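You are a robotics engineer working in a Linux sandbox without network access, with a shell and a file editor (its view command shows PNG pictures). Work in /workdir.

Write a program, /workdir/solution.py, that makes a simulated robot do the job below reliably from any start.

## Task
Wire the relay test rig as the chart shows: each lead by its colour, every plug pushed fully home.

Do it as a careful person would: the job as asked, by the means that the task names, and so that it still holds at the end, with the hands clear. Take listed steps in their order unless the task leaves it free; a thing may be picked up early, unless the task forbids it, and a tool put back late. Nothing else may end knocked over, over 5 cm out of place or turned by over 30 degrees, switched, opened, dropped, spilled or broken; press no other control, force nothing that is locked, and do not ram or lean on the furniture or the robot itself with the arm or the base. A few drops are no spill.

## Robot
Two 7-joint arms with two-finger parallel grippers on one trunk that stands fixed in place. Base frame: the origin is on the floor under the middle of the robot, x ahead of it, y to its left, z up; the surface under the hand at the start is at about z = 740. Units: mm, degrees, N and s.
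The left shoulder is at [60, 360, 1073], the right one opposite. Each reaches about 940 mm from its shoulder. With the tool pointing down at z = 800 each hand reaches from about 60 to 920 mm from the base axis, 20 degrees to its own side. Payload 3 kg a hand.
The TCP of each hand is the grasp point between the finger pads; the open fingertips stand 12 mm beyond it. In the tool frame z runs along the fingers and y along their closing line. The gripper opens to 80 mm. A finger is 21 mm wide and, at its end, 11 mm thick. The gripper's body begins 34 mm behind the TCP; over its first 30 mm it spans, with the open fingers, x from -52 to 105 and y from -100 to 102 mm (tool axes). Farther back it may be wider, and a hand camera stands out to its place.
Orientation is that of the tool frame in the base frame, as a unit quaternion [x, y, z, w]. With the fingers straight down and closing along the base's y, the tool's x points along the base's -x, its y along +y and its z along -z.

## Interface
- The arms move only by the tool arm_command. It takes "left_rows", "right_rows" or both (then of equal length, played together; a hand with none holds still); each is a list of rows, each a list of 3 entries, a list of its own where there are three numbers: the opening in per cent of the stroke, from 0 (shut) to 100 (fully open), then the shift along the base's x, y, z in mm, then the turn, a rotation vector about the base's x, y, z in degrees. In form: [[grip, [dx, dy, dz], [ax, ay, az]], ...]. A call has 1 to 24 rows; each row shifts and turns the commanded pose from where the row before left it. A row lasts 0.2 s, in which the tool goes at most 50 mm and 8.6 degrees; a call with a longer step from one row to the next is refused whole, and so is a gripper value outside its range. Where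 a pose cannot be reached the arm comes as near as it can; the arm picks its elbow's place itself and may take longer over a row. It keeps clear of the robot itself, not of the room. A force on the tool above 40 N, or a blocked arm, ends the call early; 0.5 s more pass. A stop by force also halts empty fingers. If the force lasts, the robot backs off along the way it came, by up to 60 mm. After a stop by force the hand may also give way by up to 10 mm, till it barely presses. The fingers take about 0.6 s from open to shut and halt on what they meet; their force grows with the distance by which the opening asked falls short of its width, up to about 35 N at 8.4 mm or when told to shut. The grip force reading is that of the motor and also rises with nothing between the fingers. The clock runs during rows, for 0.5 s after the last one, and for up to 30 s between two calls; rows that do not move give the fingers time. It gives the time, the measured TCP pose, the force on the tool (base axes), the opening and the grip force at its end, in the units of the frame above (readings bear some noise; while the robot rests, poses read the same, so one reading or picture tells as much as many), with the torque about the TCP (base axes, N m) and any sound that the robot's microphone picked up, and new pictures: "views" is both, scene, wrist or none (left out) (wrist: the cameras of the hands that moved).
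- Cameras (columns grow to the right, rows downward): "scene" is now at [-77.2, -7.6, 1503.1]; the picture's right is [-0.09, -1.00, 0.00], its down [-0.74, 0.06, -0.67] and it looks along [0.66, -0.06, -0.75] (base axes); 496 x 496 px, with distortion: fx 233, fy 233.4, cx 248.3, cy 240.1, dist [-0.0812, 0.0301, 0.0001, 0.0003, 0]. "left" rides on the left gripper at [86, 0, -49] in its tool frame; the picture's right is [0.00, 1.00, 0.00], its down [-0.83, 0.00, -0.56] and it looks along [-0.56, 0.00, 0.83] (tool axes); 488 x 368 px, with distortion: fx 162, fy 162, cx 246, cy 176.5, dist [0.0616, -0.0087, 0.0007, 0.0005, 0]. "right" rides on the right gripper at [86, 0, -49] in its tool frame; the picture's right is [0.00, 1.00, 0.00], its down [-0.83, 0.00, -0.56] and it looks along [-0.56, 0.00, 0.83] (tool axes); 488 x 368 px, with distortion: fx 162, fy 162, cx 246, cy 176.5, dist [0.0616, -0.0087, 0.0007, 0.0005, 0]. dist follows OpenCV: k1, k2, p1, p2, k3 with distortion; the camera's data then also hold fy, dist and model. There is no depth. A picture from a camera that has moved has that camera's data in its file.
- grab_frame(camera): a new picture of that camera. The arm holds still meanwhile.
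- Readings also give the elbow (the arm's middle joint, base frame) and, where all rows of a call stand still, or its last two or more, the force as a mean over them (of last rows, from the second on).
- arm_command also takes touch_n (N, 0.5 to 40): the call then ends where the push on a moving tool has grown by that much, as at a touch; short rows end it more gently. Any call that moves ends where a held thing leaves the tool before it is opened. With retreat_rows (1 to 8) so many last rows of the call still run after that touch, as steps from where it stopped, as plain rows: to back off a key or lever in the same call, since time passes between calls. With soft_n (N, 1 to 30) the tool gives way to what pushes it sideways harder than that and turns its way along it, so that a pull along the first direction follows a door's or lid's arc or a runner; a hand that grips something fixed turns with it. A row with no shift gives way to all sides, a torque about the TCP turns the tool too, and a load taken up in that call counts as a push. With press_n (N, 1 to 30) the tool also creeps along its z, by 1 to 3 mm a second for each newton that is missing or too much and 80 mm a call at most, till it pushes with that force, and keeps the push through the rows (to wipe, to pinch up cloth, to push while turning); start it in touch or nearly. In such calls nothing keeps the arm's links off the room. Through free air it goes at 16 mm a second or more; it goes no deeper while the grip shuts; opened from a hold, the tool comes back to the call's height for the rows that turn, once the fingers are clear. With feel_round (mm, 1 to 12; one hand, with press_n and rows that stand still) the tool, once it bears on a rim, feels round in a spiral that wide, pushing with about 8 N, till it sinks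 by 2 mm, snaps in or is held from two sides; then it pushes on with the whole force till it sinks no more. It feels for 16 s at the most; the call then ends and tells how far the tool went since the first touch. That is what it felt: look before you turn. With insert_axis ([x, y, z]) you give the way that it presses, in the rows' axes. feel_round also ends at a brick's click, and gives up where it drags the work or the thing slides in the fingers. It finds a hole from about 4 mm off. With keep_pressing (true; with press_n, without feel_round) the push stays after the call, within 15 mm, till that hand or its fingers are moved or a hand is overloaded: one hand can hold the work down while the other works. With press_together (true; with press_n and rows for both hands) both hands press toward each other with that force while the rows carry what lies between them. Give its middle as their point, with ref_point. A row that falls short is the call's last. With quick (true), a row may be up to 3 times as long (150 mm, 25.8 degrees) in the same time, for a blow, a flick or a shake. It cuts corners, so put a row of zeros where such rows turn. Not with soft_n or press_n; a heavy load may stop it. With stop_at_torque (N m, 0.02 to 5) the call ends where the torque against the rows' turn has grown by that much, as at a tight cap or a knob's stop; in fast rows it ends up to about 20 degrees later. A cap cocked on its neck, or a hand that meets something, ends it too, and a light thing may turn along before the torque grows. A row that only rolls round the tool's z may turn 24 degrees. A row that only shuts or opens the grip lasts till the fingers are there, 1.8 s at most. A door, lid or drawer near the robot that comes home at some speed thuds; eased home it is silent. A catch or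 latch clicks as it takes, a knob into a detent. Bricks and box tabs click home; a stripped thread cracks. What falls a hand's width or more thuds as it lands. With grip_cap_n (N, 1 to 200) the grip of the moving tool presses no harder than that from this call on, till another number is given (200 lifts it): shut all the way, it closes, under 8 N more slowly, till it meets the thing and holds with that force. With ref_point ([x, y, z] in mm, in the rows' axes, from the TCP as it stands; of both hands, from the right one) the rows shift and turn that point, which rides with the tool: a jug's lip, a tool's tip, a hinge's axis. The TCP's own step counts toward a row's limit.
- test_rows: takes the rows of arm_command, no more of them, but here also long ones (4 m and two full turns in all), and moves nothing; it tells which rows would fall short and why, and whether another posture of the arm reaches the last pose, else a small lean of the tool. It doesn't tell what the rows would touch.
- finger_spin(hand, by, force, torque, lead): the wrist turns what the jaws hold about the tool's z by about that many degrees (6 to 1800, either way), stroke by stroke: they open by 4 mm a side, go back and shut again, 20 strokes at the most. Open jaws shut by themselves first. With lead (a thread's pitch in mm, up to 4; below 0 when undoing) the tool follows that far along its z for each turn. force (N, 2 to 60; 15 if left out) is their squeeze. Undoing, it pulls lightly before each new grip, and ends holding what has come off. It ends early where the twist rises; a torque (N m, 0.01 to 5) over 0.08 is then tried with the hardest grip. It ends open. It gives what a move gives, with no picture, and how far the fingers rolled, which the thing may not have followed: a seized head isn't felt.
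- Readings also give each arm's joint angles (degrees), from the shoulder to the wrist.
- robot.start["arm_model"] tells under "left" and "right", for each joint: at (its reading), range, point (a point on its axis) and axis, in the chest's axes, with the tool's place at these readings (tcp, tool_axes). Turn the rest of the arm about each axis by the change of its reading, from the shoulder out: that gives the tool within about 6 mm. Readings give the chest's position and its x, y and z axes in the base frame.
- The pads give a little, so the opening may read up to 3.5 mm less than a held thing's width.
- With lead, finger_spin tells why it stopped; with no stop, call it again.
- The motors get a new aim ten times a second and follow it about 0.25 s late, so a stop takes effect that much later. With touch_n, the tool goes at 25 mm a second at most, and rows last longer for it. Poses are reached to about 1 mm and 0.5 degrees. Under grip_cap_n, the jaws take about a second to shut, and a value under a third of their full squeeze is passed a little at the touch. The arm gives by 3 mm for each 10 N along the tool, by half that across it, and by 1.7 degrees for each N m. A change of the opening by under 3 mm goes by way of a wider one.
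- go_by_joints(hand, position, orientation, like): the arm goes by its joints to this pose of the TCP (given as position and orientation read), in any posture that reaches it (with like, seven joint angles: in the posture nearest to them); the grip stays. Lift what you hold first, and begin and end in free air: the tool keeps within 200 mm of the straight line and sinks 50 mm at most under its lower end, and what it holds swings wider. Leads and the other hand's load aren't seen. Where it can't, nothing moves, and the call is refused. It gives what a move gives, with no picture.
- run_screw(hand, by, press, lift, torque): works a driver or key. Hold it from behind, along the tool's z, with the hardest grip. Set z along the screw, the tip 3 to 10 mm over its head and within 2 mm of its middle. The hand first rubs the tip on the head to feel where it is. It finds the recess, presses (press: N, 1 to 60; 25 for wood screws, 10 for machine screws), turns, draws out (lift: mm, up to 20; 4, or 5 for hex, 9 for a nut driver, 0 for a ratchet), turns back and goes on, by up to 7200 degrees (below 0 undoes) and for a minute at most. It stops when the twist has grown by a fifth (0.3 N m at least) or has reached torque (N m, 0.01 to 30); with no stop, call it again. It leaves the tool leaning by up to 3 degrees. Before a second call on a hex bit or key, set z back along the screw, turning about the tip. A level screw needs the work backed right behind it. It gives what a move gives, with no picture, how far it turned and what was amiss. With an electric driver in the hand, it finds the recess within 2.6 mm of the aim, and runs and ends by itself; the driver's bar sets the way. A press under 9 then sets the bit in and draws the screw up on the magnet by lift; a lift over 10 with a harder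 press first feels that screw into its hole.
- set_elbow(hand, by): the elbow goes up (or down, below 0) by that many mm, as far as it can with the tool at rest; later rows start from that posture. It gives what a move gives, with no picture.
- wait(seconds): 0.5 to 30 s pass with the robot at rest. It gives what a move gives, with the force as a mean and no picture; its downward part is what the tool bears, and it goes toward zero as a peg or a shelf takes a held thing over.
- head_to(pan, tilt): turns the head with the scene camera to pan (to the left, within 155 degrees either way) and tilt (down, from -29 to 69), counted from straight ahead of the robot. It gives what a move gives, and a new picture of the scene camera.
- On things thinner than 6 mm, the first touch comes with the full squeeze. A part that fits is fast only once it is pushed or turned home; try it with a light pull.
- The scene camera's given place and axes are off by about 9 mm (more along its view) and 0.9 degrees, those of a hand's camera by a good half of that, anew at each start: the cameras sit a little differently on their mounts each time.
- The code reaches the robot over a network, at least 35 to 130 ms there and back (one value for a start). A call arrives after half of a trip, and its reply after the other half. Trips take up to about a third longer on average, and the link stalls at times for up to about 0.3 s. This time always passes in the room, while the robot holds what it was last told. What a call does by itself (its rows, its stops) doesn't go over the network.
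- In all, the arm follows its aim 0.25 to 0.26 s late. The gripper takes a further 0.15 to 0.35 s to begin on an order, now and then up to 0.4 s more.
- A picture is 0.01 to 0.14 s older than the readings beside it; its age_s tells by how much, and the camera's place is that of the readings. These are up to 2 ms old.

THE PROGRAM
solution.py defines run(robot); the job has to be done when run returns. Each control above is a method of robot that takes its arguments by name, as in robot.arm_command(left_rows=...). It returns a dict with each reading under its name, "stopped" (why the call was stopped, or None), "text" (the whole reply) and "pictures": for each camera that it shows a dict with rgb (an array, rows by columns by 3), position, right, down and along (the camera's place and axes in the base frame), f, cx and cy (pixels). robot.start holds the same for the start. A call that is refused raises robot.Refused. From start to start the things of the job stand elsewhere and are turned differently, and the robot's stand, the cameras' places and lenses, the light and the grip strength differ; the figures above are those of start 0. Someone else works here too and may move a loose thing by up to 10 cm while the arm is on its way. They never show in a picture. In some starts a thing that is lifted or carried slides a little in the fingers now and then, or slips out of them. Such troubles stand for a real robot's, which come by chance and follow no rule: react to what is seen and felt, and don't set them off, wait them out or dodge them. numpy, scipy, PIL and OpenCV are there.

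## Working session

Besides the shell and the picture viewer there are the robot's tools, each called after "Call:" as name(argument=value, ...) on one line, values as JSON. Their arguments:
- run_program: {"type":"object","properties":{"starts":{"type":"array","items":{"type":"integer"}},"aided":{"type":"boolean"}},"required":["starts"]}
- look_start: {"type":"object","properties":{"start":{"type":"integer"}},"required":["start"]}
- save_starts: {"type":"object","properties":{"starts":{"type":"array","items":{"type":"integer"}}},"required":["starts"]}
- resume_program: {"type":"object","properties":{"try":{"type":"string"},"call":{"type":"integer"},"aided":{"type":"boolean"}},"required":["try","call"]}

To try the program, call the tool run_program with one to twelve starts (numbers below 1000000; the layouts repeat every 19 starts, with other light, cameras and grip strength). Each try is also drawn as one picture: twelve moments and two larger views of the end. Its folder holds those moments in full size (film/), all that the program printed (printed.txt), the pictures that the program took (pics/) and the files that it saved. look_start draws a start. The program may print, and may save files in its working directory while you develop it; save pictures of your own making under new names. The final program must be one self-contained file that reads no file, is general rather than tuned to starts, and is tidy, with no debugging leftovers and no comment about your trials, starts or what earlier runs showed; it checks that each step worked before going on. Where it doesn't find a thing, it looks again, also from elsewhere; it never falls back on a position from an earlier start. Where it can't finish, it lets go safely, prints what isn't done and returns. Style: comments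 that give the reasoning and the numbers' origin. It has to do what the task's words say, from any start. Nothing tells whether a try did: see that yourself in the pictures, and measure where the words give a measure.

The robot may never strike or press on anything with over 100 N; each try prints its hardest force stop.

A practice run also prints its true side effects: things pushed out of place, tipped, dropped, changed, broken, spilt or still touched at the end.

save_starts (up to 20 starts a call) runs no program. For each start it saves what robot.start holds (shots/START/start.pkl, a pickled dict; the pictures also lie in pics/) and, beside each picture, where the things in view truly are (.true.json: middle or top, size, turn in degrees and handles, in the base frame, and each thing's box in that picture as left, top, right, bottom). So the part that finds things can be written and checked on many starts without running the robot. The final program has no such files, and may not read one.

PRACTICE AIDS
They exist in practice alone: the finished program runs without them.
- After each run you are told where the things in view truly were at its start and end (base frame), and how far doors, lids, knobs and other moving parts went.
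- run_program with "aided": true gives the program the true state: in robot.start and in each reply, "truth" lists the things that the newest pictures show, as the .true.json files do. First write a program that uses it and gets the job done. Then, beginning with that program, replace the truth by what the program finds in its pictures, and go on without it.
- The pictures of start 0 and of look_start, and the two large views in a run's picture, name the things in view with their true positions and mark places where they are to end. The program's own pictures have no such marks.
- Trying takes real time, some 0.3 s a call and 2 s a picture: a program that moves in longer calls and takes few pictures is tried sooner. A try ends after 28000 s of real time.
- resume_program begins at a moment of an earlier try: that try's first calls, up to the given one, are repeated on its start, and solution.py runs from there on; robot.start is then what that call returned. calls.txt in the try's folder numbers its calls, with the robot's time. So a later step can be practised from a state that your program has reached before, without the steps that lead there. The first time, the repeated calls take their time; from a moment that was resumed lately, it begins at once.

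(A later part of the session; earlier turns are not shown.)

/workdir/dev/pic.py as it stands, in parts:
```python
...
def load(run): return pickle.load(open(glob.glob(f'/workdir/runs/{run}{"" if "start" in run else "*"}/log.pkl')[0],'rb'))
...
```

```bash
cd /workdir && cat src/d_leads.py
```

```text
# ---------------------------------------------------------------------------
# The leads on the table
# ---------------------------------------------------------------------------
class Plug(namedtuple('Plug', 'colour middle heading fit')):
    """middle is that of the body, heading the way the pin points."""

    def at(self, ahead):
        return self.middle + np.asarray(ahead)[..., None] * along(self.heading)


def patch(ahead, aside):
    return np.stack(np.meshgrid(ahead, aside, indexing='ij'), -1).reshape(-1, 2).astype(float)


def placed(shape, point, heading):
    """Points (ahead, to the left) put down at a point and heading; both may be arrays."""
    heading = np.asarray(heading, float)
    return (np.asarray(point)[..., None, :2] + shape[:, :1] * along(heading)[..., None, :2]
            + shape[:, 1:] * along(heading + 90)[..., None, :2])


def table_shares(view, boxes, points):
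    """A picture laid on a grid of points (1 mm) just over the table: per lead
    colour how much of each it covers, and which of them the picture shows."""
    eye, low = view.pose()[0], points[0, 0]
    rgb, seen = view.sample(points)
    seen &= np.linalg.norm(points - eye, axis=-1) < 1.9 * (eye[2] - low[2])     # within 58 degrees of straight down
    for box in boxes:
        seen[seen] = ~box.hides(eye, points[seen], 3.0)
        behind = box.local(points)
        seen &= (behind[..., 0] < 0) | (np.abs(behind[..., 1]) > box.width / 2)     # the chart's dark foot is there
    seen = seen.astype(np.uint8)
    for box in boxes:
        for socket in box.sockets()[list(box.filled)]:     # plugs in sockets hide the table, too
            outline = placed(patch((0, -BODY - BOOT - 4), (-11, 11)), socket, box.heading) - eye[:2]
            outline = eye[:2] + outline * (eye[2] - low[2]) / (eye[2] - SOCKET_Z) - low[:2]
            cv2.fillConvexPoly(seen, cv2.convexHull(outline[:, ::-1].round().astype(np.int32)), 0)
    seen = seen > 0
    bright = rgb[seen & (rgb.sum(-1) >= np.median(rgb[seen].sum(-1)))] if seen.any() else np.ones((1, 3))
    ratio = rgb / np.median(bright, 0)
    # The bare table's brightness: what is left when dark things under 31 mm wide are closed over.
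    level = np.where(seen, cv2.blur(ratio.min(-1), (3, 3)), 0).astype(np.float32)
    bare = cv2.morphologyEx(level, cv2.MORPH_CLOSE, cv2.getStructuringElement(cv2.MORPH_ELLIPSE, (31, 31)))
    shares = colour_shares(ratio / np.maximum(bare, 0.3)[..., None])
    shares = {colour: (share * seen).astype(np.float32) for colour, share in shares.items()}
    # Gloss makes a black plug look hollow from straight above.
    black = cv2.morphologyEx(shares.pop('black') * (bare > 0.4), cv2.MORPH_CLOSE, cv2.getStructuringElement(cv2.MORPH_ELLIPSE, (9, 9)))
    shares['black'] = np.clip(black - sum(shares.values()), 0, 1)
    return shares, seen


def window(low, high, origin):
    return tuple(slice(int(a), int(b)) for a, b in zip(low - origin, high - origin))


class Scan:
    """The table between two corners, 1 mm a pixel; each spot is from the nearest picture that shows it."""

    def __init__(self, views, boxes, low, high):
        self.low, self.z = low, TABLE + PLUG_RADIUS
        x, y = np.meshgrid(*(np.arange(a, b) for a, b in zip(low, high)), indexing='ij')
        points = np.stack([x, y, np.full_like(x, self.z)], -1)
        self.shares = {colour: np.zeros(x.shape, np.float32) for colour in COLOURS}
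        self.sight = np.full(points.shape, 1e4)      # from the camera to each spot
        for view in views:
            eye = view.pose()[0]
            part = window(*(np.clip(np.floor(eye[:2] + side * 1.62 * (eye[2] - self.z)), low, high) for side in (-1, 1)), low)
            if min(x[part].shape) < 40:
                continue
            shares, seen = table_shares(view, boxes, points[part])
            sight = points[part] - eye
            nearer = seen & (np.linalg.norm(sight, axis=-1) < np.linalg.norm(self.sight[part], axis=-1))
            self.sight[part][nearer] = sight[nearer]
            for colour in COLOURS:
                self.shares[colour][part][nearer] = shares[colour][nearer]
        self.seen = self.sight[..., 2] < 0
        self.any = np.clip(sum(self.shares.values()), 0, 1)

    def read(self, layer, points):
        index = np.moveaxis(points[..., :2] - self.low, -1, 0)
        return map_coordinates(layer.astype(np.float32, copy=False), index, order=1)

    def plugs(self, colour):
        """The plugs of a colour, best first: a bar as wide as a plug's body, with
        its colour at neither side nor in front, and the lead going on behind."""
        own = self.shares[colour]
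        covered = np.maximum(own, 0.6 * self.any)     # another lead may lie across it
        thick = cv2.blur(own, (9, 9))
        seeds = np.argwhere(thick[::2, ::2] > 0.7) * 2 + self.low
        seeds = seeds[np.argsort(-self.read(cv2.blur(own, (21, 21)), seeds))[:2500]]
        body, tail = patch(np.arange(-15, 16, 5), (-4, 0, 4)), patch((-22, -26, -30), (-1.5, 1.5))
        flanks = patch(np.arange(-15, 16, 7.5), (-10, 10))
        front, waist = patch((22, 26), (-5, -3.5, 3.5, 5)), patch((-24, -28), (-6, 6))
        lead = patch((23, 29, 35, 40), (-1, 1))
        headings = np.arange(-180, 180, 10.0)

        def mean(layer, shape):
            return self.read(layer, placed(shape, seeds[:, None], headings)).mean(-1)

        if not len(seeds):
            return []
        fill = 0.5 * (mean(own, body) + mean(covered, body))
        shape = fill - 0.6 * mean(own, flanks) - 0.35 * mean(own, front) - 0.2 * mean(own, waist)
        score = shape + 0.25 * (mean(covered, tail) - mean(own, lead))
        score[(fill < 0.7) | (shape < 0.55)] = 0
        found = []
        while score.max() > 0.75:
            n, k = np.unravel_index(score.argmax(), score.shape)
            plug = self._refine(Plug(colour, at_height(seeds[n], self.z), headings[k], score[n, k]))
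            score[(np.linalg.norm(seeds - seeds[n], axis=1) < 22) | (np.linalg.norm(seeds - plug.at(-25.0)[:2], axis=1) < 22)] = 0
            if self.shows(plug):
                found.append(plug)
        return found

    def shows(self, plug):
        return self.read(self.seen, placed(patch((-22, 0, 24), (-6, 6)), plug.middle, plug.heading)).min() > 0.9

    def _refine(self, plug):
        """Centres the plug on its body's outline and sets it by the shoulder."""
        own = self.shares[plug.colour]
        ahead, aside = np.arange(-13, 14, 2.0), np.arange(-10, 10.1, 0.5)
        for _ in range(3):
            cut = self.read(own, placed(patch(ahead, aside), plug.middle, plug.heading)).reshape(len(ahead), -1)
            width = cut.sum(1) + 1e-6
            whole = np.exp(-((width - np.percentile(width, 65)) / 3) ** 2) + 0.02
            slope, offset = np.polyfit(ahead, cut @ aside / width, 1, w=whole)
            plug = plug._replace(middle=plug.middle + offset * along(plug.heading + 90),
                                 heading=plug.heading + np.degrees(np.arctan(slope)))
            ends = np.arange(8, 26, 0.5)
            cut = self.read(own, placed(patch(ends, (-4, 4)), plug.middle, plug.heading)).reshape(len(ends), -1)
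            shoulder = ends[0] + 0.5 * np.clip(cut.mean(1) / 0.9, 0, 1).sum()
            # Seen at a slant, the body's height draws its outline out.
            sight = self.sight[tuple(np.clip(plug.middle[:2] - self.low, 0, np.subtract(own.shape, 1)).astype(int))]
            shoulder -= 0.8 * PLUG_RADIUS * abs(sight @ along(plug.heading) / sight[2])
            plug = plug._replace(middle=plug.at(float(np.clip(shoulder - BODY / 2, -2, 2))))
        return plug._replace(heading=wrap(plug.heading))


class Bench:
    """The newest view of every spot round the instruments, and the loose plugs there."""

    def __init__(self, boxes):
        self.boxes = boxes
        self.middle = np.mean([box.pose[:2] for box in boxes], 0)
        # The bench ends 265 mm before the panels, 420 behind them and 610 to each side.
        self.low, size = np.floor(self.middle - (320, 595)), (720, 1190)
        self.high = self.low + size
        self.shares = {colour: np.full(size, 0.03, np.float32) for colour in COLOURS}     # unseen isn't quite free
        self.plugs = {colour: [] for colour in COLOURS}

    def loose(self, colour):
        """How many plugs of this lead are not in a socket."""
        return 2 - sum(list(box.filled.values()).count(colour) for box in self.boxes)

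    def update(self, views, radius=450.0):
        """Takes in pictures; returns the plugs that they show."""
        if not views:
            return []
        eyes = np.array([view.pose()[0][:2] for view in views])
        low, high = (np.clip(np.floor(corner), self.low, self.high) for corner in (eyes.min(0) - radius, eyes.max(0) + radius))
        if (high - low).min() < 40:
            return []
        scan = Scan(views, self.boxes, low, high)
        shown = []
        for colour in COLOURS:
            self.shares[colour][window(low, high, self.low)][scan.seen] = scan.shares[colour][scan.seen]
            new = scan.plugs(colour) if self.loose(colour) else []
            old = [p for p in self.plugs[colour]
                   if not scan.shows(p) and all(np.linalg.norm(p.middle - q.middle) > 30 for q in new)]
            # A plug fits by 1 or more; two strands of a lead side by side come to 0.9 at most.
            self.plugs[colour] = sorted(new + old, key=lambda p: p.fit < 0.92)[:self.loose(colour)]
            shown += [p for p in self.plugs[colour] if any(p is q for q in new)]
        return shown

    def forget(self, colour):
        """For a lead that has been picked up."""
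        self.shares[colour][:], self.plugs[colour] = 0.0, []

    def read(self, layer, points):
        return map_coordinates(layer, np.moveaxis(points[..., :2] - self.low, -1, 0), order=1, cval=0.1)

    def others(self, colour):
        """How much the leads of other colours cover each spot."""
        return np.minimum(sum(share for c, share in self.shares.items() if c != colour), 1)

    def trace(self, colour):
        """Points along a loose lead from shoulder to shoulder: the cheapest way on a 2 mm
        grid, where its own colour costs least and the bare table most."""
        own, others = self.shares[colour][::2, ::2], self.others(colour)[::2, ::2]
        cost = (1 + (1 - own) * (24 - 18 * others)).ravel()
        index = np.arange(cost.size).reshape(own.shape)
        pairs = ((index[1:], index[:-1]), (index[:, 1:], index[:, :-1]),
                 (index[1:, 1:], index[:-1, :-1]), (index[1:, :-1], index[:-1, 1:]))
        a, b = (np.concatenate([pair[k].ravel() for pair in pairs]) for k in (0, 1))
        length = np.concatenate([np.full(pair[0].size, step) for pair, step in zip(pairs, (1, 1, 1.41, 1.41))])
        start, end = (index[tuple(((plug.middle[:2] - self.low) / 2).astype(int))] for plug in self.plugs[colour])
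        graph = coo_matrix((length * (cost[a] + cost[b]), (a, b)), shape=(cost.size,) * 2)
        before = dijkstra(graph, directed=False, indices=start, return_predecessors=True)[1]
        way = [end]
        while way[-1] != start:
            way.append(before[way[-1]])
        bodies = [plug.at(np.arange(2, 15, 2.0))[:, :2] for plug in self.plugs[colour]]
        return np.concatenate([self.low + 2 * np.stack(np.unravel_index(way, own.shape), -1)] + bodies)

    def covered(self):
        """Per loose lead, about how many others lie on it: where two cross,
        the upper one shows on the track of the lower, and not the other way round."""
        tracks = {c: self.trace(c) for c in COLOURS if len(self.plugs[c]) == 2}
        hidden = {(lower, upper): 2 * np.clip(self.read(self.shares[upper], track) - self.read(self.shares[lower], track), 0, 1).sum()
                  for lower, track in tracks.items() for upper in COLOURS}
        say('  hidden', {a[:3] + '<' + b[:3]: round(float(v), 1) for (a, b), v in hidden.items() if v > 0.5})
        # A lead is 4 mm thick. Where a plug doesn't show, something may well lie on it.
        return {lower: sum(np.clip((hidden[lower, upper] - hidden.get((upper, lower), 0)) / 4, 0, 1) for upper in COLOURS)
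                if lower in tracks else 0.6 for lower in COLOURS}


def plug_profile(view, colour, origin, heading, ahead):
    """A plug's colour sampled on a level plane through origin, along a line
    and 10 mm to each side: an array of len(ahead) by 41. Gloss is closed over."""
    wide = np.arange(-40, 40.1, 0.5)
    points = placed(patch(ahead, wide), origin, heading)
    rgb, seen = view.sample(np.c_[points, np.full(len(points), origin[2])])
    pale = rgb[seen & (rgb.sum(-1) >= np.percentile(rgb[seen].sum(-1), 70))] if seen.any() else np.ones((1, 3))
    share = colour_shares(rgb / np.median(pale, 0))[colour].reshape(len(ahead), -1)
    return cv2.morphologyEx(share.astype(np.float32), cv2.MORPH_CLOSE, np.ones((1, 15), np.uint8))[:, np.abs(wide) <= 10]
```

```bash
cd /workdir && cat src/b_rig.py src/c_chart.py; cat dev/kin.py dev/k4.py dev/build.sh dev/sum.sh
```

```text
# ---------------------------------------------------------------------------
# The instruments and their sockets
# ---------------------------------------------------------------------------
class Instrument:
    """pose is x, y of the front panel's middle and the heading into the panel."""

    def __init__(self, name, pose):
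        self.name, self.pose = name, np.array(pose, float)
        self.width, self.depth, self.height, self.pitch, self.terminals = INSTRUMENTS[name]
        self.filled = {}     # terminal number: colour of the plug in it

    @property
    def heading(self):
        return self.pose[2]

    def sockets(self, pose=None):
        x, y, heading = self.pose if pose is None else pose
        count = len(self.terminals)
        left = ((count - 1) / 2 - np.arange(count)) * self.pitch
        return np.array([x, y, SOCKET_Z]) + left[:, None] * along(heading + 90)

    def local(self, points):
        """Points as (into the panel, to the left, above the table)."""
        axes = np.stack([along(self.heading), along(self.heading + 90), UP], 1)
        return (points - at_height(self.pose, TABLE)) @ axes

    def distance(self, points):
        c = self.local(points)
        out = np.stack([np.abs(c[..., 0] - self.depth / 2) - self.depth / 2,
                        np.abs(c[..., 1]) - self.width / 2, c[..., 2] - self.height], -1)
        return np.linalg.norm(np.maximum(out, 0), axis=-1) + np.minimum(out.max(-1), 0)

    def hides(self, eye, points, spare=0.0):
        """Whether the case, grown by spare, lies between the eye and the points."""
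        a = self.local(eye)
        d = self.local(points) - a
        d[np.abs(d) < 1e-6] = 1e-6
        t0 = (np.array([-spare, -self.width / 2 - spare, -50]) - a) / d
        t1 = (np.array([self.depth + spare, self.width / 2 + spare, self.height + spare]) - a) / d
        enter, leave = np.minimum(t0, t1).max(-1), np.maximum(t0, t1).min(-1)
        return (enter < leave) & (enter < 1) & (leave > 0)


def rough_jig(view):
    """Middle of the jig's front panel to about 25 mm, from the head camera:
    the green circuit board on the pale blue lid. None if there is none."""
    step, lid = 4.0, TABLE + INSTRUMENTS['jig'][2]
    x, y = np.meshgrid(np.arange(350, 1150, step), np.arange(-600, 600, step), indexing='ij')
    rgb, seen = view.sample(np.stack([x, y, np.full_like(x, lid)], -1))
    middle = seen & (x < 870) & (np.abs(y) < 400)
    if not middle.any():
        return None
    r, g, b = np.moveaxis(rgb / np.median(rgb[middle], 0), -1, 0)
    green = np.clip((g - np.maximum(r, b)) / 0.12, 0, 1) * seen
    blue = np.clip((b - r) / 0.15, 0, 1) * (b > g) * seen
    score = cv2.blur(green, (25, 19)) * cv2.blur(blue, (61, 39))     # board 100 x 76, lid 244 x 156
    best = np.unravel_index(score.argmax(), score.shape)
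    if score[best] < 0.04:
        return None
    return np.array([x[best] - INSTRUMENTS['jig'][1] / 2, y[best]])


def disc_evidence(view, centres, heading):
    """How much each point looks like the middle of a socket's disc (-0.5 to 1,
    0 where unseen), per disc colour. Every disc is darker than the panel round
    it in red or in green, all the way round; lettering isn't."""
    turn = np.arange(8) * np.pi / 4
    ring = np.cos(turn)[:, None] * along(heading + 90) + np.sin(turn)[:, None] * UP
    rgb, seen = view.sample(centres[..., None, :] + np.concatenate([0.6 * DISC * ring, 1.35 * DISC * ring]))
    level = np.log(rgb[..., :2].min(-1))
    rise = np.sort(level[..., 8:] - level[..., :8], -1)
    score = np.clip((rise[..., 0] + rise[..., 1]) / 0.3, -0.5, 1)
    r, g, b = np.moveaxis(np.log(rgb[..., :8, :].mean(-2) / rgb[..., 8:, :].mean(-2)), -1, 0)
    fits = {'green': g - r > 0.25, 'red': r - g > 0.35}
    plain = ~fits['green'] & ~fits['red']
    fits.update(black=plain & (g < -0.55), grey=plain & (g > -0.75))
    return {colour: np.where(fit, score, np.minimum(score, 0)) * seen.all(-1) for colour, fit in fits.items()}


def find_row(views, name, near, reach, headings, slack=0):
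    """Best pose of an instrument's row of sockets within reach (x, y) of near,
    with each disc's evidence. slack (grid steps) lets the views disagree."""
    step, row = 2.0, Instrument(name, (0, 0, 0))
    rim = np.max([np.abs(row.sockets((0, 0, h))[0, :2]) for h in headings], 0) + 2 * step
    xs, ys = (np.arange(-r, r + step, step) + c for c, r in zip(near, reach + rim))
    grid = np.stack(np.meshgrid(xs, ys, [SOCKET_Z], indexing='ij'), -1)[:, :, 0]
    maps = {}
    for view in views:
        for colour, score in disc_evidence(view, grid, float(np.mean(headings))).items():
            score = cv2.dilate(score.astype(np.float32), np.ones((2 * slack + 1,) * 2, np.uint8))
            maps[colour] = maps.get(colour, 0) + score
    i, j = (rim / step).astype(int)
    best = None
    for heading in headings:
        offsets = (row.sockets((0, 0, heading))[:, :2] / step).round().astype(int)
        parts = np.array([maps[colour][i + di:len(xs) - i + di, j + dj:len(ys) - j + dj]
                          for (di, dj), (_, colour) in zip(offsets, row.terminals)])
        total = cv2.blur(np.minimum(parts, 1 + 0.3 * parts).sum(0), (3, 3))
        a, b = np.unravel_index(total.argmax(), total.shape)
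        if best is None or total[a, b] > best[0]:
            best = total[a, b], np.array([xs[i + a], ys[j + b], heading]), parts[:, a, b]
    return best[1:]


def sight_sockets(view, box, reach=14.0):
    """[(view, box, terminal number, pixel)] for the discs that show whole."""
    eye = view.pose()[0]
    pose, evidence = find_row([view], box.name, box.pose[:2], reach, box.heading + np.array([-3.0, 0.0, 3.0]))
    across, up = np.meshgrid(*[np.arange(-16, 16.1, 0.5)] * 2)
    left, found = along(pose[2] + 90), []
    for k, centre in enumerate(box.sockets(pose)):
        sight = centre - eye
        if k in box.filled or evidence[k] < 0.5 or sight @ along(pose[2]) < 0.3 * np.linalg.norm(sight):
            continue
        for _ in range(3):
            rgb, seen = view.sample(centre + across[..., None] * left + up[..., None] * UP)
            level, radius = rgb[..., :2].min(-1), np.hypot(across, up)
            panel = np.median(level[(radius > DISC + 2) & (radius < DISC + 4.5)])
            disc = np.median(level[(radius > 5) & (radius < DISC - 2)])
            share = np.clip(((panel - level) / max(panel - disc, 1.0) - 0.25) * 2, 0, 1)
            share[radius < 5] = 1.0     # the metal collar and the hole
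            share[radius > DISC + 3] = 0.0
            shift = np.array([(share * across).sum(), (share * up).sum()]) / share.sum()
            centre = centre + shift[0] * left + shift[1] * UP
        area = share.sum() * 0.25 / (np.pi * DISC ** 2)
        if seen[radius < DISC + 3].all() and 0.75 < area < 1.3 and np.hypot(*shift) < 0.5:
            found.append((view, box, k, view.project(centre[None])[0]))
    return found


def adjust(sightings, boxes, mounts):
    """Fit the instruments' poses and the hand cameras' mounts to the sighted
    discs, in place. A mount is known to about 4 mm (8 along the view) and 0.6
    degrees, a disc's middle to 0.3 pixels. Returns each sighting's miss in pixels."""
    start = np.concatenate([box.pose for box in boxes] + list(mounts.values()))
    count = 3 * len(boxes)
    spread = np.concatenate([np.tile([30.0, 30.0, 10.0], len(boxes)), np.tile([4.0, 4.0, 8.0, 0.6, 0.6, 0.6], len(mounts))])
    prior = np.concatenate([start[:count], np.zeros(6 * len(mounts))])
    groups = {}
    for n, (view, box, k, pixel) in enumerate(sightings):
        groups.setdefault((view, box), []).append(n)
    number = np.array([s[2] for s in sightings])
    pixels = np.array([s[3] for s in sightings])

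    def misses(values):
        pose = dict(zip(boxes, values[:count].reshape(-1, 3)))
        mount = dict(zip(mounts, values[count:].reshape(-1, 6)))
        out = np.zeros((len(sightings), 2))
        for (view, box), ns in groups.items():
            out[ns] = view.project(box.sockets(pose[box])[number[ns]], mount.get(view.camera)) - pixels[ns]
        return out

    fit = start
    for loss in ('soft_l1', 'cauchy'):
        fit = least_squares(lambda v: np.concatenate([misses(v).ravel() / 0.3, (v - prior) / spread]),
                            fit, loss=loss, f_scale=2.5, x_scale=spread).x
    for box, pose in zip(boxes, fit[:count].reshape(-1, 3)):
        box.pose = pose
    for mount, values in zip(mounts.values(), fit[count:].reshape(-1, 6)):
        mount[:] = values
    return np.linalg.norm(misses(fit), axis=1)

# ---------------------------------------------------------------------------
# The chart
# ---------------------------------------------------------------------------
def read_chart(view, jig):
    """{colour: its two (instrument, terminal number)}, or None if unreadable.

    The chart draws all twelve terminals in one row: a dot in the lead's colour
    where one goes, a ring where none does. A reading counts only if the twelve
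    marks are evenly spread and show each colour exactly twice."""
    step = 1.5
    # Seen on an upright plane about where the chart stands, the row is straight.
    z, y = np.meshgrid(np.arange(1350, 850, -step), jig.pose[1] + np.arange(400, -400, -step), indexing='ij')
    rgb, seen = view.sample(np.stack([np.full_like(y, jig.pose[0] + 260), y, z], -1))
    paper = cv2.blur(cv2.dilate(cv2.blur(rgb, (5, 5)), np.ones((21, 21), np.uint8)), (21, 21))
    ratio = rgb / paper
    ink = cv2.GaussianBlur(np.clip(1 - ratio.min(-1), 0, 1) * seen, (0, 0), 3.0)
    shares = colour_shares(cv2.blur(ratio, (3, 3)))
    peaks = np.argwhere((ink >= cv2.dilate(ink, np.ones((5, 5), np.uint8))) & (ink > 0.15))
    if len(peaks) < 12:
        return None
    table = np.array([shares[c][tuple(peaks.T)] for c in COLOURS])
    kind = np.where(table.max(0) > 0.6, table.argmax(0), len(COLOURS))
    strength = ink[tuple(peaks.T)]
    terminals = [(name, k) for name, spec in INSTRUMENTS.items() for k in range(len(spec[-1]))]
    # The gap between two instruments is a fifth wider than that inside one.
    slots = np.cumsum([1.2 if k == 0 else 1.0 for _, k in terminals])
    slots = (slots - slots[0]) / (slots[-1] - slots[0])
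    span = peaks[None] - peaks[:, None]
    wide = (span[..., 1] * step > 240) & (span[..., 1] * step < 480) & (np.abs(span[..., 0]) < 0.15 * span[..., 1])
    first, last = np.nonzero(wide)
    miss, nearest = cKDTree(peaks).query(peaks[first, None] + slots[:, None] * span[first, last, None])
    counts = (kind[nearest][..., None] == np.arange(len(COLOURS))).sum(1)
    valid = (miss.max(1) < 0.033 * span[first, last, 1]) & (counts == 2).all(1)
    if not valid.any():
        return None
    row = kind[nearest[np.where(valid, strength[nearest].sum(1) - 0.03 * miss.sum(1), -np.inf).argmax()]]
    return {colour: [terminals[n] for n in np.flatnonzero(row == c)] for c, colour in enumerate(COLOURS)}
import numpy as np, pickle
from scipy.spatial.transform import Rotation as Rot
from explib import tool_R, hv
def skew(a): return np.array([[0,-a[2],a[1]],[a[2],0,-a[0]],[-a[1],a[0],0]])
class Kin:
    def __init__(s, m, chest=(0,0,1073.)):
        s.q0=np.radians(m['at']); s.lim=np.radians(m['range']); s.pt=np.array(m['point'])+chest
        s.ax=np.array(m['axis']); s.ax/=np.linalg.norm(s.ax,axis=1)[:,None]
        s.tcp=np.array(m['tcp'])+chest; s.R=np.array(m['tool_axes']).T
        s.K=np.array([skew(a) for a in s.ax]); s.K2=s.K@s.K
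    def fk(s,q):
        # q: (N,7)
        N=len(q); R=np.tile(np.eye(3),(N,1,1)); t=np.zeros((N,3)); P=np.zeros((N,7,3)); A=np.zeros((N,7,3))
        d=q-s.q0
        for i in range(7):
            P[:,i]=R@s.pt[i]+t; A[:,i]=R@s.ax[i]
            Ri=np.eye(3)+np.sin(d[:,i])[:,None,None]*s.K[i]+(1-np.cos(d[:,i]))[:,None,None]*s.K2[i]
            R=R@Ri; t=P[:,i]-R@s.pt[i]
        return R@s.tcp+t, R@s.R, P, A
    def jac(s,q):
        p,R,P,A=s.fk(q)
        J=np.concatenate([np.cross(A,p[:,None]-P)/300,A],2).transpose(0,2,1)
        return p,R,J,P
    def ik(s,q,p,R,it=40,margin=np.radians(3)):
        q=q.copy()
        for _ in range(it):
            p1,R1,J,P=s.jac(q)
            e=np.c_[(p-p1)/300,Rot.from_matrix(R@R1.transpose(0,2,1)).as_rotvec()]
            dq=(J.transpose(0,2,1)@np.linalg.solve(J@J.transpose(0,2,1)+1e-3*np.eye(6),e[...,None]))[...,0]
            dq*=np.minimum(1,0.4/(np.abs(dq).max(1)+1e-9))[:,None]
            q=np.clip(q+dq,s.lim[:,0]+margin,s.lim[:,1]-margin)
        return q,np.linalg.norm(e,axis=1)<3e-3,np.linalg.svd(J,compute_uv=False)[:,-1],P
if __name__=='__main__':
    st=pickle.load(open('../shots/0/start.pkl','rb'))
    k={h:Kin(st['arm_model'][h]) for h in ('left','right')}
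    log=pickle.load(open('../runs/005_start0/log.pkl','rb'))
    for r in log[::4]:
        for h in k:
            p,R,J,P=k[h].jac(np.radians([r[h+'_joint angles']])); print(h,(p[0]-r[h+'_position']).round(1),(P[0,3]-r[h+'_elbow']).round(1),np.linalg.svd(J[0])[1][-1].round(3),end=' ')
        print()
    rng=np.random.default_rng(0)
    def best(h,p,R):
        K=k[h]; q=rng.uniform(K.lim[:,0],K.lim[:,1],(200,7)); q[:,0]*=.6;q[:,2]*=.6;q[:,1]*=.6; q[:,3]=2
        q,ok,sv,P=K.ik(q,np.array(p,float),R)
        mg=np.degrees(np.minimum(q-K.lim[:,0],K.lim[:,1]-q).min(1))
        ok&=(P[:,3,2]>1150)
        if not ok.any(): return '--'
        sc=np.where(ok,np.minimum(mg/30,1)+np.minimum(sv/0.3,1)+(P[:,3,2]-1150)/500,-1); i=sc.argmax()
        return '%s m%.0f sv%.2f el%s'%(np.degrees(q[i]).round().astype(int).tolist(),mg[i],sv[i],P[i,3].round().astype(int).tolist())
    for x in (490,620,770):
        for y in (330,130,0,-130):
            print(x,y,'back',best('left',[x,y,800],tool_R(0,33)),'  fwd',best('left',[x,y,800],tool_R(180,-42)))
    for hd in (90,-90,180):
      for x in (300,500,700):
        for y in (330,100,-130,-300):
            print(hd,x,y,'back',best('left',[x,y,756],tool_R(hd,33)),'  fwd',best('left',[x,y,756],tool_R(hd+180,-42)))
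from kin import *
from pic import load
np.set_printoptions(precision=1,suppress=True,linewidth=200)
D=[]
for run in ('022_start2','022_start13','022_start10','022_start0'):
    log=load(run); st=pickle.load(open('../shots/%s/start.pkl'%run[9:],'rb'))
    K={h:Kin(st['arm_model'][h]) for h in ('left','right')}
    for a,b in zip(log,log[1:]):
        n,name,k=b['call']
        if name!='arm_command' or b['stopped'] or 'press_n' in k or 'touch_n' in k or 'reach' in b['text']: continue
        if a['call'][1]=='arm_command':
            last=[v for kk,v in a['call'][2].items() if kk.endswith('_rows')][0][-1]
        h='left' if 'left_rows' in k else 'right'; rows=k[h+'_rows']
        L=sum(np.linalg.norm(r[1]) for r in rows)
        D.append((run,n,K[h],np.radians(a[h+'_joint angles']),rows,np.radians(b[h+'_joint angles']),L,b['time']-a['time']))
pickle.dump(D,open('../tmp/D.pkl','wb'))
print(np.degrees(D[0][2].lim).T, D[0][2].pt, D[0][2].ax, D[0][2].tcp,np.degrees(D[0][2].q0))
def null(K,q):
    J=K.jac(q[None])[2][0]; n=np.linalg.svd(J)[2][-1]; return n*np.sign(n[0]-n[2])
# still calls: does the elbow creep?
S=[(null(K,q0)@(q1-q0),len(rows)) for run,n,K,q0,rows,q1,L,dt in D if L<0.01]
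print('still',np.degrees(np.percentile([s[0] for s in S],[1,10,50,90,99])))
def sim(K,q,rows):
    q=q[None].copy(); p,R,_,_=K.fk(q)
    for r in rows:
        for _ in range(2):
            p=p+np.array(r[1])/2; R=Rot.from_rotvec(np.array(r[2])/2,degrees=True).as_matrix()@R
            q=K.ik(q,p,R,it=3,margin=0)[0]
    return q[0]
big=[d for d in D if d[6]>100][::12]
for run,n,K,q0,rows,q1,L,dt in big[:45]:
    q=sim(K,q0,rows); print(run[9:],n,len(rows),int(L),np.degrees(q0).round().astype(int),np.degrees(q1).round().astype(int),'miss %.1f'%np.degrees(null(K,q1)@(q1-q)))
#!/bin/bash
cd /workdir
if [ "$1" = final ]; then cat src/*.py | grep -v '^ *say(' > solution.py; else cat src/*.py dev/rec.py $1 > solution.py; fi
python3 -m py_compile solution.py && wc -l solution.py
#!/bin/bash
# short story of a run
grep -E 'GRIP|SETBACK|SEARCH|  IN|spot|refused|!|heard|Traceback|Error' $1/q.txt | grep -v 'heard pop' | sed -E "s/\('true'.*//; s/ +/ /g; s/ 746\. ?//; s/ 756\.7//; s/arm_command stopped in row//; s/\(the readings.*//" | cut -c1-${2:-110} | awk '{ if ($0 ~ /GRIP|SEARCH/) printf "\n%s", $0; else {sub(/^\[[0-9]+\]/,""); printf " |%s", $0} } END {print ""}'
```

```bash
cd /workdir && cat dev/rec.py dev/pic.py dev/top.py dev/ctx.py dev/t10.py dev/t12.py dev/e14.py; nproc; free -g | head -2; ls runs | tail -10; ls runs/022_start0
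```

```text
import pickle,time,traceback
class Rec:
    def __init__(s,r): s.r=r; s.log=[]; s.start=r.start; s.Refused=r.Refused; s.n=0
    def __getattr__(s,n):
        f=getattr(s.r,n)
        def g(**k):
            s.n+=1
            try: rep=f(**k)
            except s.Refused as e:
                say('    refused',n,np.round(k.get('position',0)),str(e)[:100]); raise
            if n!='test_rows':
                rep['call']=(s.n,n,k); s.log.append(rep)
                st=rep['stopped'] or ''
                if (st and 'as much as was asked' not in st and 'it sank' not in st) or 'out of reach' in rep['text']: say('    !',n,st[:110],[l[:160] for l in rep['text'].split('\n') if 'reach' in l])
                if rep.get('heard','snap')!='snap': say('    heard',rep['heard'])
            elif 'every row' not in rep['text']: say('    ?',rep['text'][28:150])
            return rep
        return g
LOGF=open('q.txt','w'); REC=[]
def say(*a): print('[%d]'%(REC[0].n if REC else 0),*a,file=LOGF,flush=True)
def TRUTH(arm,colour):
    p=arm.read('position'); T=[t for t in arm.reply.get('truth',[]) if t['name']==colour+' banana plug']
    if not T: return ''
    t=min(T,key=lambda t:np.linalg.norm(t['centre']-p)); d=t['centre']-p; h=arm.aim.heading
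    return 'true',t['centre'],np.array([d@along(h)+8,d@along(h+90),d[2]]),t.get('tilt')
np.set_printoptions(precision=1,suppress=True,linewidth=200,legacy='1.25')
_run=run
def run(robot):
    r=Rec(robot); REC.append(r)
    try: _run(r)
    except Exception: say(traceback.format_exc()); print('CRASH')
    pickle.dump(r.log,open('log.pkl','wb'))
# pic.py run scale cols [crop] n1 n2 ... : pictures at (or first after) my call numbers
import sys,pickle,glob,numpy as np,cv2
from off import save
def load(run): return pickle.load(open(glob.glob(f'/workdir/runs/{run}{"" if "start" in run else "*"}/log.pkl')[0],'rb'))
if __name__=='__main__':
    log=load(sys.argv[1]); sc=float(sys.argv[2]); cols=int(sys.argv[3]); a=sys.argv[4:]; crop=a[0]=='crop'; a=a[crop:]; ims=[]
    for n in a:
        r=[r for r in log if r['call'][0]>=int(n) and r.get('pictures')][0]
        for c,p in r['pictures'].items():
            im=np.array(p['rgb']); im=im[140:340,150:340] if crop else im; im=np.ascontiguousarray(im)
            cv2.putText(im,'%d %s'%(r['call'][0],c[0]),(3,12),0,0.45,(255,0,0),1); ims.append(im)
    save('a.png',ims,cols,sc)
# top.py run n1 n2 ... : hand pictures rectified onto the table
from ctx import *
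run=sys.argv[1]; log,boxes,view=context(run); m=np.mean([b.pose[:2] for b in boxes],0); ims=[]
ns=[int(a) for a in sys.argv[2:]]
if not ns or ns[0]<0:
    q=open(f'/workdir/runs/{run}/q.txt').read(); R=[int(a) for a in re.findall(r'\[(\d+)\]   ranked',q)]
    ns=R[-ns[0]-1:-ns[1] if len(ns)>1 else None] if ns else R
for n in ns:
    x,y=np.meshgrid(m[0]+np.arange(60,-340,-2.),m[1]+np.arange(620,-620,-2.),indexing='ij'); P=np.stack([x,y,np.full_like(x,744)],-1)
    im=np.zeros(x.shape+(3,)); 
    for r in [r for r in log if r['call'][0]<=n and r.get('pictures')][-2:]:
        v=view(r['call'][0]); rgb,seen=v.sample(P); e=v.pose()[0]; seen&=np.linalg.norm(P-e,axis=-1)<2.3*(e[2]-744); im[seen]=rgb[seen]
    im=np.ascontiguousarray(np.clip(im,0,255).astype(np.uint8)); cv2.putText(im,str(n),(3,12),0,0.45,(255,0,0),1); ims.append(im)
save('a.png',ims,3,1)
# offline context of a run: boxes and mounts from q.txt, views by my call number
from off import *
from pic import load
import re
g=loadsrc(); g['say']=print; g['TRUTH']=lambda *a:''; globals().update({k:v for k,v in g.items() if k!='run'})
np.set_printoptions(precision=2,suppress=True,linewidth=200,legacy='1.25')
def context(run):
    log=load(run); q=open(glob.glob(f'/workdir/runs/{run}{"" if "start" in run else "*"}/q.txt')[0]).read()
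    l=[l for l in q.split('\n') if ' survey ' in l][-1]; A=[np.array(eval(a)) for a in re.findall(r'array\((\[.*?\])\)',l)]
    boxes=[Instrument(n,p) for n,p in zip(('jig','supply','meter'),A)]; M={'left':A[3],'right':A[4],'scene':np.zeros(6)}
    def view(n):
        r=[r for r in log if r['call'][0]>=n and r.get('pictures')][0]; c=list(r['pictures'])[0]; v=View(r,c,M[c]); v.reply=r; return v
    return log,boxes,view
C={'green':(0,200,0),'black':(255,255,255),'red':(255,0,0),'yellow':(255,220,0),'blue':(60,90,255)}
def paint(sc,plugs=()):
    im=sum(sc.shares[c][...,None]*np.array(C[c]) for c in COLOURS)+(~sc.seen)[...,None]*50.
    im=np.ascontiguousarray(np.clip(im,0,255).astype(np.uint8))
    for p in plugs:
        q=(placed(np.array([[-17,-9],[-17,9],[17,9],[35,0],[17,-9.]]),p.middle,p.heading)-sc.low)[:,::-1]
        cv2.polylines(im,[(q*8).round().astype(np.int32)],True,(255,0,255),1,cv2.LINE_AA,3)
    return im[::-1,::-1]
from ctx import *
import time
class FakeRobot:
    def __init__(s,st): s.start=st
    def test_rows(s,**k): return {'text':'every row'}
def mkjob(run):
    log,boxes,view=context(run); job=Job(FakeRobot(log[0])); job.boxes=boxes; job.bench=Bench(boxes); named={b.name:b for b in boxes}
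    job.wiring={c:[Socket(named[n],k) for n,k in e] for c,e in {'green': [('supply', 0), ('jig', 0)], 'black': [('supply', 1), ('jig', 2)], 'red': [('supply', 2), ('jig', 1)], 'yellow': [('jig', 4), ('meter', 2)], 'blue': [('jig', 5), ('meter', 1)]}.items()}
    return job,log,view
if __name__=='__main__':
  for d in sorted(glob.glob('/workdir/runs/01[78]_*')):
    run=d.split('/')[-1]; job,log,view=mkjob(run+'/'[:0] if False else run.replace('start1','start1') ) if False else mkjob(run)
    print(run,' '.join('%s%d:%d/%d/%.0f%s'%(s.box.name[0],s.number,*stance_at(s,obstacles(job.boxes)),'W'*job.must_wait(s)) for s in job.empty() if stance_at(s,obstacles(job.boxes)).lean>44 or job.must_wait(s)))
from t10 import *
for run in sys.argv[1:]:
    job,log,view=mkjob(run)
    V=[view(r['call'][0]) for r in log if r.get('pictures') and 'scene' not in r['pictures']][:8]
    job.bench.update(V); print(run,job.bench.middle)
    for a in job.arms: a.aim=a.home; a.axes=tool_axes(*a.home[1:])
    for k in range(7):
        t=time.time(); gr=job.choose(); c=gr.plug.colour; print('   ',gr.errand,c,gr.arm.side,gr.turn,'%.1f'%(time.time()-t))
        if gr.errand=='fetch': job.free_spot(gr)
        way,lane=job.stow_way(gr._replace(arm=job.arms[job.side(c)<0])); job.stowed[c]=lane; job.bench.forget(c)
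        if len(job.stowed)==5: break

def _run(robot):
    job=Job(robot); arm=job.arms[0]; arm.opening=0.0; job.active=arm
    arm.aim=arm.aim._replace(heading=wrap(arm.aim.heading))
    def show(tag,n=1):
        for i in range(n):
            arm.move(rest=1,views='scene')
            say(tag,'%.1f'%arm.reply['time'],arm.read('position'),arm.read('joint angles'),arm.read('grip_width'),[(t['centre'],t['yaw'],t['tilt']) for t in arm.reply['truth'] if t['name']=='green banana plug'])
    m=np.array([642.,-36.,0])
    robot.head_to(pan=20,tilt=35)
    show('start')
    for z in (1000,1150,1250):
        say(arm.test(lifted(arm.aim,z)))
        arm.move(lifted(arm.aim,z),mm=32); show('up')
    show('hang',2)
    P=Pose(at_height(m+(-100,540,0),1250),0.)
    say(arm.test(P)); arm.move(P,mm=32); show('over',5)
    for dx,z in ((0,1200),(20,1160),(90,1090),(170,1000),(250,900),(330,800),(360,GRIP_Z+25)):
        arm.move(Pose(at_height(P.point+(dx,0,0),z),0.),mm=25); show('lay')
    job.set_down(arm,22.); arm.move(lifted(arm.aim,HIGH)); show('down')
    arm.move(Pose(at_height(m+(0,540,0),1050),0.,30.)); arm.look()
2
               total        used        free      shared  buff/cache   available
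Mem:               3           0           2           0           0           3
020_start7
021_start6
022_start0
022_start10
022_start13
022_start14
022_start16
022_start18
022_start2
022_start7
calls.txt
film
film.png
log.pkl
pics
printed.txt
q.txt
solution.py
```

```bash
cd /workdir && for s in 2 10 13; do echo == $s; dev/sum.sh runs/022_start$s 100 | cut -c1-260; done; python3 -c "
import pickle,numpy as np
np.set_printoptions(precision=3,suppress=True,linewidth=200)
st=pickle.load(open('shots/0/start.pkl','rb'))
m=st['arm_model']['left']
for k,v in m.items(): print(k,np.array(v))
"
```

```text
== 2

[43] 36 GRIP stow blue [ 431.2 -144.6] -95 right 0 jig 5
[87] 67 GRIP stow red [511.2 148.] 99 left 0 jig 1
[133] 126 GRIP stow yellow [ 568.4 -290.] -86 right 0 jig 4
[179] 184 GRIP fetch black [597.2 317.1] 90 left 70 jig 2 | spot [531.1 313.5] 90.0 cost 0.6
[211] 272 GRIP stow black [532.4 311.3] 84 left 0 jig 2
[254] 326 GRIP fetch green [915.9 481.7] -156 left -110 jig 0 | SETBACK
[281] 360 GRIP fetch green [915.8 481.5] -157 left -110 jig 0 | SETBACK
[308] 392 GRIP fetch green [915.7 481.5] -156 left -110 jig 0 | SETBACK
[334] 425 GRIP fetch green [915.6 481.7] -156 left -110 jig 0 | SETBACK
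[361] 459 GRIP fetch green [915.9 482.] -156 left -110 jig 0 | SETBACK
[387] 493 GRIP fetch green [915.8 481.5] -157 left -110 jig 0 | SETBACK
[414] 239 GRIP plug yellow [ 946.8 -452.9] -13 right 0 jig 4 | IN True 
[465] 604 GRIP plug yellow [ 493. -361.8] -73 right 0 meter 2 | IN True 
[493] 538 GRIP fetch green [915.8 481.4] -156 left -110 jig 0 | SETBACK
[522] 664 GRIP plug blue [ 936.1 -539.2] -11 right 0 jig 5 | IN True 
[570] 763 GRIP plug blue [ 480.2 -409.1] -75 right 0 meter 1 | IN True 
[598] 702 GRIP fetch green [915.9 481.5] -156 left -110 jig 0 | SETBACK
[626] 844 GRIP plug red [928.3 592.] 12 left 0 jig 1 | IN True 
[673] 917 GRIP plug red [524.8 444.] 73 left 0 supply 2 | IN True 
[701] 962 GRIP stow green [495. 248.9] 74 left 0 jig 0 | SETBACK
[722] 986 GRIP stow green [473. 249.4] 90 left 0 jig 0
[757] 1031 GRIP plug black [947.2 527.2] 11 left 0 jig 2 | SETBACK
[782] 1058 GRIP plug black [488.7 518.8] 170 left 0 jig 2 | IN True 
[821] 1117 GRIP plug black [495.2 388.3] 84 left 0 supply 1 | IN True 
[851] 1175 GRIP plug green [928.1 585.9] 17 left 0 jig 0 | !  5 (left hand): the arm was blocked; the commanded pose is now the measured one [] | IN True 
[891] 1233 GRIP plug green [469.7 451.5] 39 left 0 supply 0 | IN True 
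== 10

[43] 64 GRIP stow red [324.5 353.3] 92 left 0 jig 1
[89] 36 GRIP stow blue [ 399.6 -214.1] -88 right 0 jig 5
[130] 131 GRIP stow green [432.4 159.1] 104 left 0 jig 0
[177] 195 GRIP fetch yellow [ 487.3 -238.9] -97 right -70 jig 4 | spot [ 392.7 -243.8] -90.0 cost 0.7
[213] 300 GRIP stow yellow [ 394. -242.3] -78 right 0 jig 4
[250] 259 GRIP fetch black [ 527.7 -107.4] -92 left -70 jig 2 | spot [447.7 -43.8] -60.0 cost 0.9 | refused go_by_joints [407. 381. 970.] it found no way there; nothing moved
[291] 407 GRIP plug black [447.9 -42.6] -55 left 0 jig 2 | IN True  | refused go_by_joints [407. 381. 970.] it found no way there; nothing moved
[327] 467 GRIP plug black [395.8 446.6] 90 left 0 supply 1 | IN True 
[355] 362 GRIP plug yellow [ 955.8 -399.3] -13 right 0 jig 4 | !  5 (right hand): the arm was blocked (forearm on something outside); the commanded pose is n | SETBACK
[388] 549 GRIP plug yellow [ 956. -398.9] -13 right 0 jig 4 | ! go_by_joints stopped (right hand): the force on the tool passed its limit at 46 N  | ! go_by_joints stopped (right hand): the force on the tool passed its limit at 46 N  | refused go_by_joints [ 9
[414] 579 GRIP plug blue [ 954.7 -483.] -12 right 0 jig 5 | ! go_by_joints stopped (right hand): the force on the tool passed its limit at 42 N  | ! go_by_joints stopped (right hand): the force on the tool passed its limit at 40 N  | refused go_by_joints [ 923
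[440] 608 GRIP plug blue [ 499.8 -460.] 179 right 0 jig 5 | IN True 
[477] 682 GRIP plug blue [ 397.8 -330.5] -76 right 0 meter 1 | SETBACK
[501] 710 GRIP plug blue [ 397.9 -330.7] -76 right 0 meter 1 | IN True 
[529] 517 GRIP plug green [932.7 582.6] 15 left 0 jig 0 | IN True 
[571] 831 GRIP plug green [384.4 516.6] 93 left 0 supply 0 | spot [403.7 493.7] 75.0 cost 0.4 | refused go_by_joints [407. 381. 970.] it found no way there; nothing moved
[601] 870 GRIP plug green [403.1 494.4] 75 left 0 supply 0 | refused go_by_joints [395. 463. 970.] it found no way there; nothing moved | spot [381.7 468.7] 60.0 cost 0.4 | refused go_by_joints [407. 381. 970.] it found no way there; nothing moved
[632] 909 GRIP plug green [382.1 470.7] 66 left 0 supply 0 | refused go_by_joints [369. 442. 970.] it found no way there; nothing moved | SETBACK
[659] 940 GRIP plug green [382.2 470.8] 66 left 0 supply 0 | refused go_by_joints [369. 442. 970.] it found no way there; nothing moved | SETBACK
[686] 974 GRIP fetch green [382.3 470.8] 65 left -70 supply 0 | spot [381.7 431.2] 60.0 cost 0.4 | !  3 (left hand): the held thing left the tool; the commanded pose is now the measured one []
[713] 1016 GRIP plug green [408.6 479.8] 77 left 0 supply 0 | refused go_by_joints [401. 449. 970.] it found no way there; nothing moved | spot [436.7 481.2] 60.0 cost 0.4 | refused go_by_joints [407. 381. 970.] it found no way there; nothing moved
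[744] 1060 GRIP plug green [437.8 481.8] 59 left 0 supply 0 | refused go_by_joints [421. 454. 970.] it found no way there; nothing moved | spot [458.7 443.7] 60.0 cost 0.4 | refused go_by_joints [407. 381. 970.] it found no way there; nothing moved
[775] 1095 GRIP plug green [459.4 445.] 55 left 0 supply 0 | refused go_by_joints [441. 419. 970.] it found no way there; nothing moved | spot [458.7 406.2] 45.0 cost 0.4 | refused go_by_joints [407. 381. 970.] it found no way there; nothing moved
[806] 1132 GRIP plug green [459.3 405.9] 42 left 0 supply 0 | refused go_by_joints [435. 385. 970.] it found no way there; nothing moved | spot [414.7 418.7] 45.0 cost 0.3 | refused go_by_joints [407. 381. 970.] it found no way there; nothing moved
[837] 1170 GRIP plug green [416.1 419.1] 45 left 0 supply 0 | spot [458.7 406.2] 45.0 cost 0.3 | refused go_by_joints [407. 381. 970.] it found no way there; nothing moved | refused go_by_joints [407. 381. 970.] it found no way there; nothing moved
[870] 1208 GRIP plug green [460.1 407.3] 41 left 0 supply 0 | spot [414.7 418.7] 45.0 cost 0.3 | refused go_by_joints [407. 381. 970.] it found no way there; nothing moved
[896] 1243 GRIP plug green [417.3 417.6] 46 left 0 supply 0 | spot [458.7 406.2] 45.0 cost 0.3 | refused go_by_joints [407. 381. 970.] it found no way there; nothing moved
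[926] 1283 GRIP plug green [459.5 406.5] 39 left 0 supply 0 | refused go_by_joints [435. 386. 970.] it found no way there; nothing moved | spot [469.7 368.7] 45.0 cost 0.3 | refused go_by_joints [407. 381. 970.] it found no way there; nothing moved
[957] 1319 GRIP plug green [469.2 368.5] 35 left 0 supply 0 | refused go_by_joints [443. 350. 970.] it found no way there; nothing moved | spot [502.7 331.2] 30.0 cost 0.3 | refused go_by_joints [407. 381. 970.] it found no way there; nothing moved
[988] 1356 GRIP plug green [503.7 331.5] 18 left 0 supply 0 | refused go_by_joints [473. 322. 970.] it found no way there; nothing moved | IN True 
[1020] 1405 GRIP plug red [461.1 636.3] 178 left 0 jig 1 | IN True  | refused go_by_joints [407. 381. 970.] it found no way there; nothing moved
[1059] 1466 GRIP plug red [385.5 448.6] 64 left 0 supply 2 | refused go_by_joints [372. 420. 970.] it found no way there; nothing moved | SETBACK
[1088] 1496 GRIP plug red [385.6 449.1] 64 left 0 supply 2 | refused go_by_joints [372. 420. 970.] it found no way there; nothing moved | SETBACK
[1117] 1528 GRIP fetch red [385.5 448.7] 64 left -70 supply 2 | spot [381.7 418.7] 45.0 cost 0.4
[1141] 1563 GRIP plug red [379.9 417.5] 51 left 0 supply 2 | ! arm_command ['left hand out of reach, approached as far as the arm can: row 2, 3, 4, 5 (row | ! arm_command ['left hand out of reach, approached as far as the arm can: row 7 (row 7: joint | ! arm_c
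[1180] 767 GRIP fetch yellow [ 528.4 -352.3] 141 right 180 jig 4 | spot [392.7 -6.3] 60.0 cost 4.2
[1213] 1670 GRIP plug yellow [393.9 -6.] 60 right 0 jig 4 | !  5 (right hand): the arm was blocked (forearm on something outside); the commanded pose is  | IN False  | SETBACK
[1271] 1776 GRIP plug yellow [ 403.4 -289.6] -76 right 0 jig 4 | IN True 
[1308] 1836 GRIP plug yellow [ 396.2 -320.6] -80 right 0 meter 2 | IN True 
== 13

[43] 63 GRIP stow red [483.2 242.] 93 left 0 jig 1
[86] 34 GRIP stow yellow [ 625. -229.] -89 right 0 jig 4
[132] 180 GRIP stow blue [ 541.4 -100.5] -102 right 0 jig 5
[172] 125 GRIP stow green [608.4 150.7] 87 left 0 jig 0
[218] 240 GRIP plug blue [ 941.6 -510.6] -18 right 0 jig 5 | SETBACK
[251] 299 GRIP plug green [951.5 467.3] 14 left 0 jig 0 | IN True 
[299] 405 GRIP plug green [465.7 388.9] 109 left 0 supply 0 | IN True 
[326] 339 GRIP plug blue [ 511.1 -540.9] -146 right 0 jig 5 | IN True 
[366] 518 GRIP plug blue [ 533.4 -388.4] -44 right 0 meter 1 | IN True 
[393] 559 GRIP plug yellow [ 930.6 -598.1] -20 right 0 jig 4 | IN True 
[441] 635 GRIP plug yellow [ 552.2 -434.1] -80 right 0 meter 2 | IN True 
[470] 452 GRIP plug red [941.6 531.1] 14 left 0 jig 1 | !  5 (left hand): the arm was blocked; the commanded pose is now the measured one [] | IN True 
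[521] 757 GRIP plug red [534.6 341.9] 77 left 0 supply 2 | IN True 
[550] SEARCH []
[588] SEARCH []
[630] SEARCH []
[666] SEARCH []
[704] SEARCH []
[746] SEARCH []
at [  2.71  -5.56   3.21 124.8    0.36  60.75   5.76]
range [[-164.  164.]
 [ -99.   99.]
 [-164.  164.]
 [   6.  174.]
 [-164.  164.]
 [ -33.  179.]
 [-209.  119.]]
point [[ 60.  360.    0. ]
 [ 60.  360.    0. ]
 [ 29.4 361.4 314.5]
 [111.1 353.  322.5]
 [484.5 314.9 206.8]
 [484.5 314.9 206.8]
 [572.1 306.2  99.8]]
axis [[ 0.     0.    -1.   ]
 [ 0.047  0.999  0.   ]
 [ 0.097 -0.005 -0.995]
 [ 0.103  0.995  0.005]
 [-0.868  0.087  0.489]
 [ 0.1    0.995  0.   ]
 [ 0.     0.     1.   ]]
slides [False False False False False False False]
tcp [572.1 306.2  -0.2]
tool_axes [[-1. -0.  0.]
 [-0.  1.  0.]
 [ 0.  0. -1.]]
```

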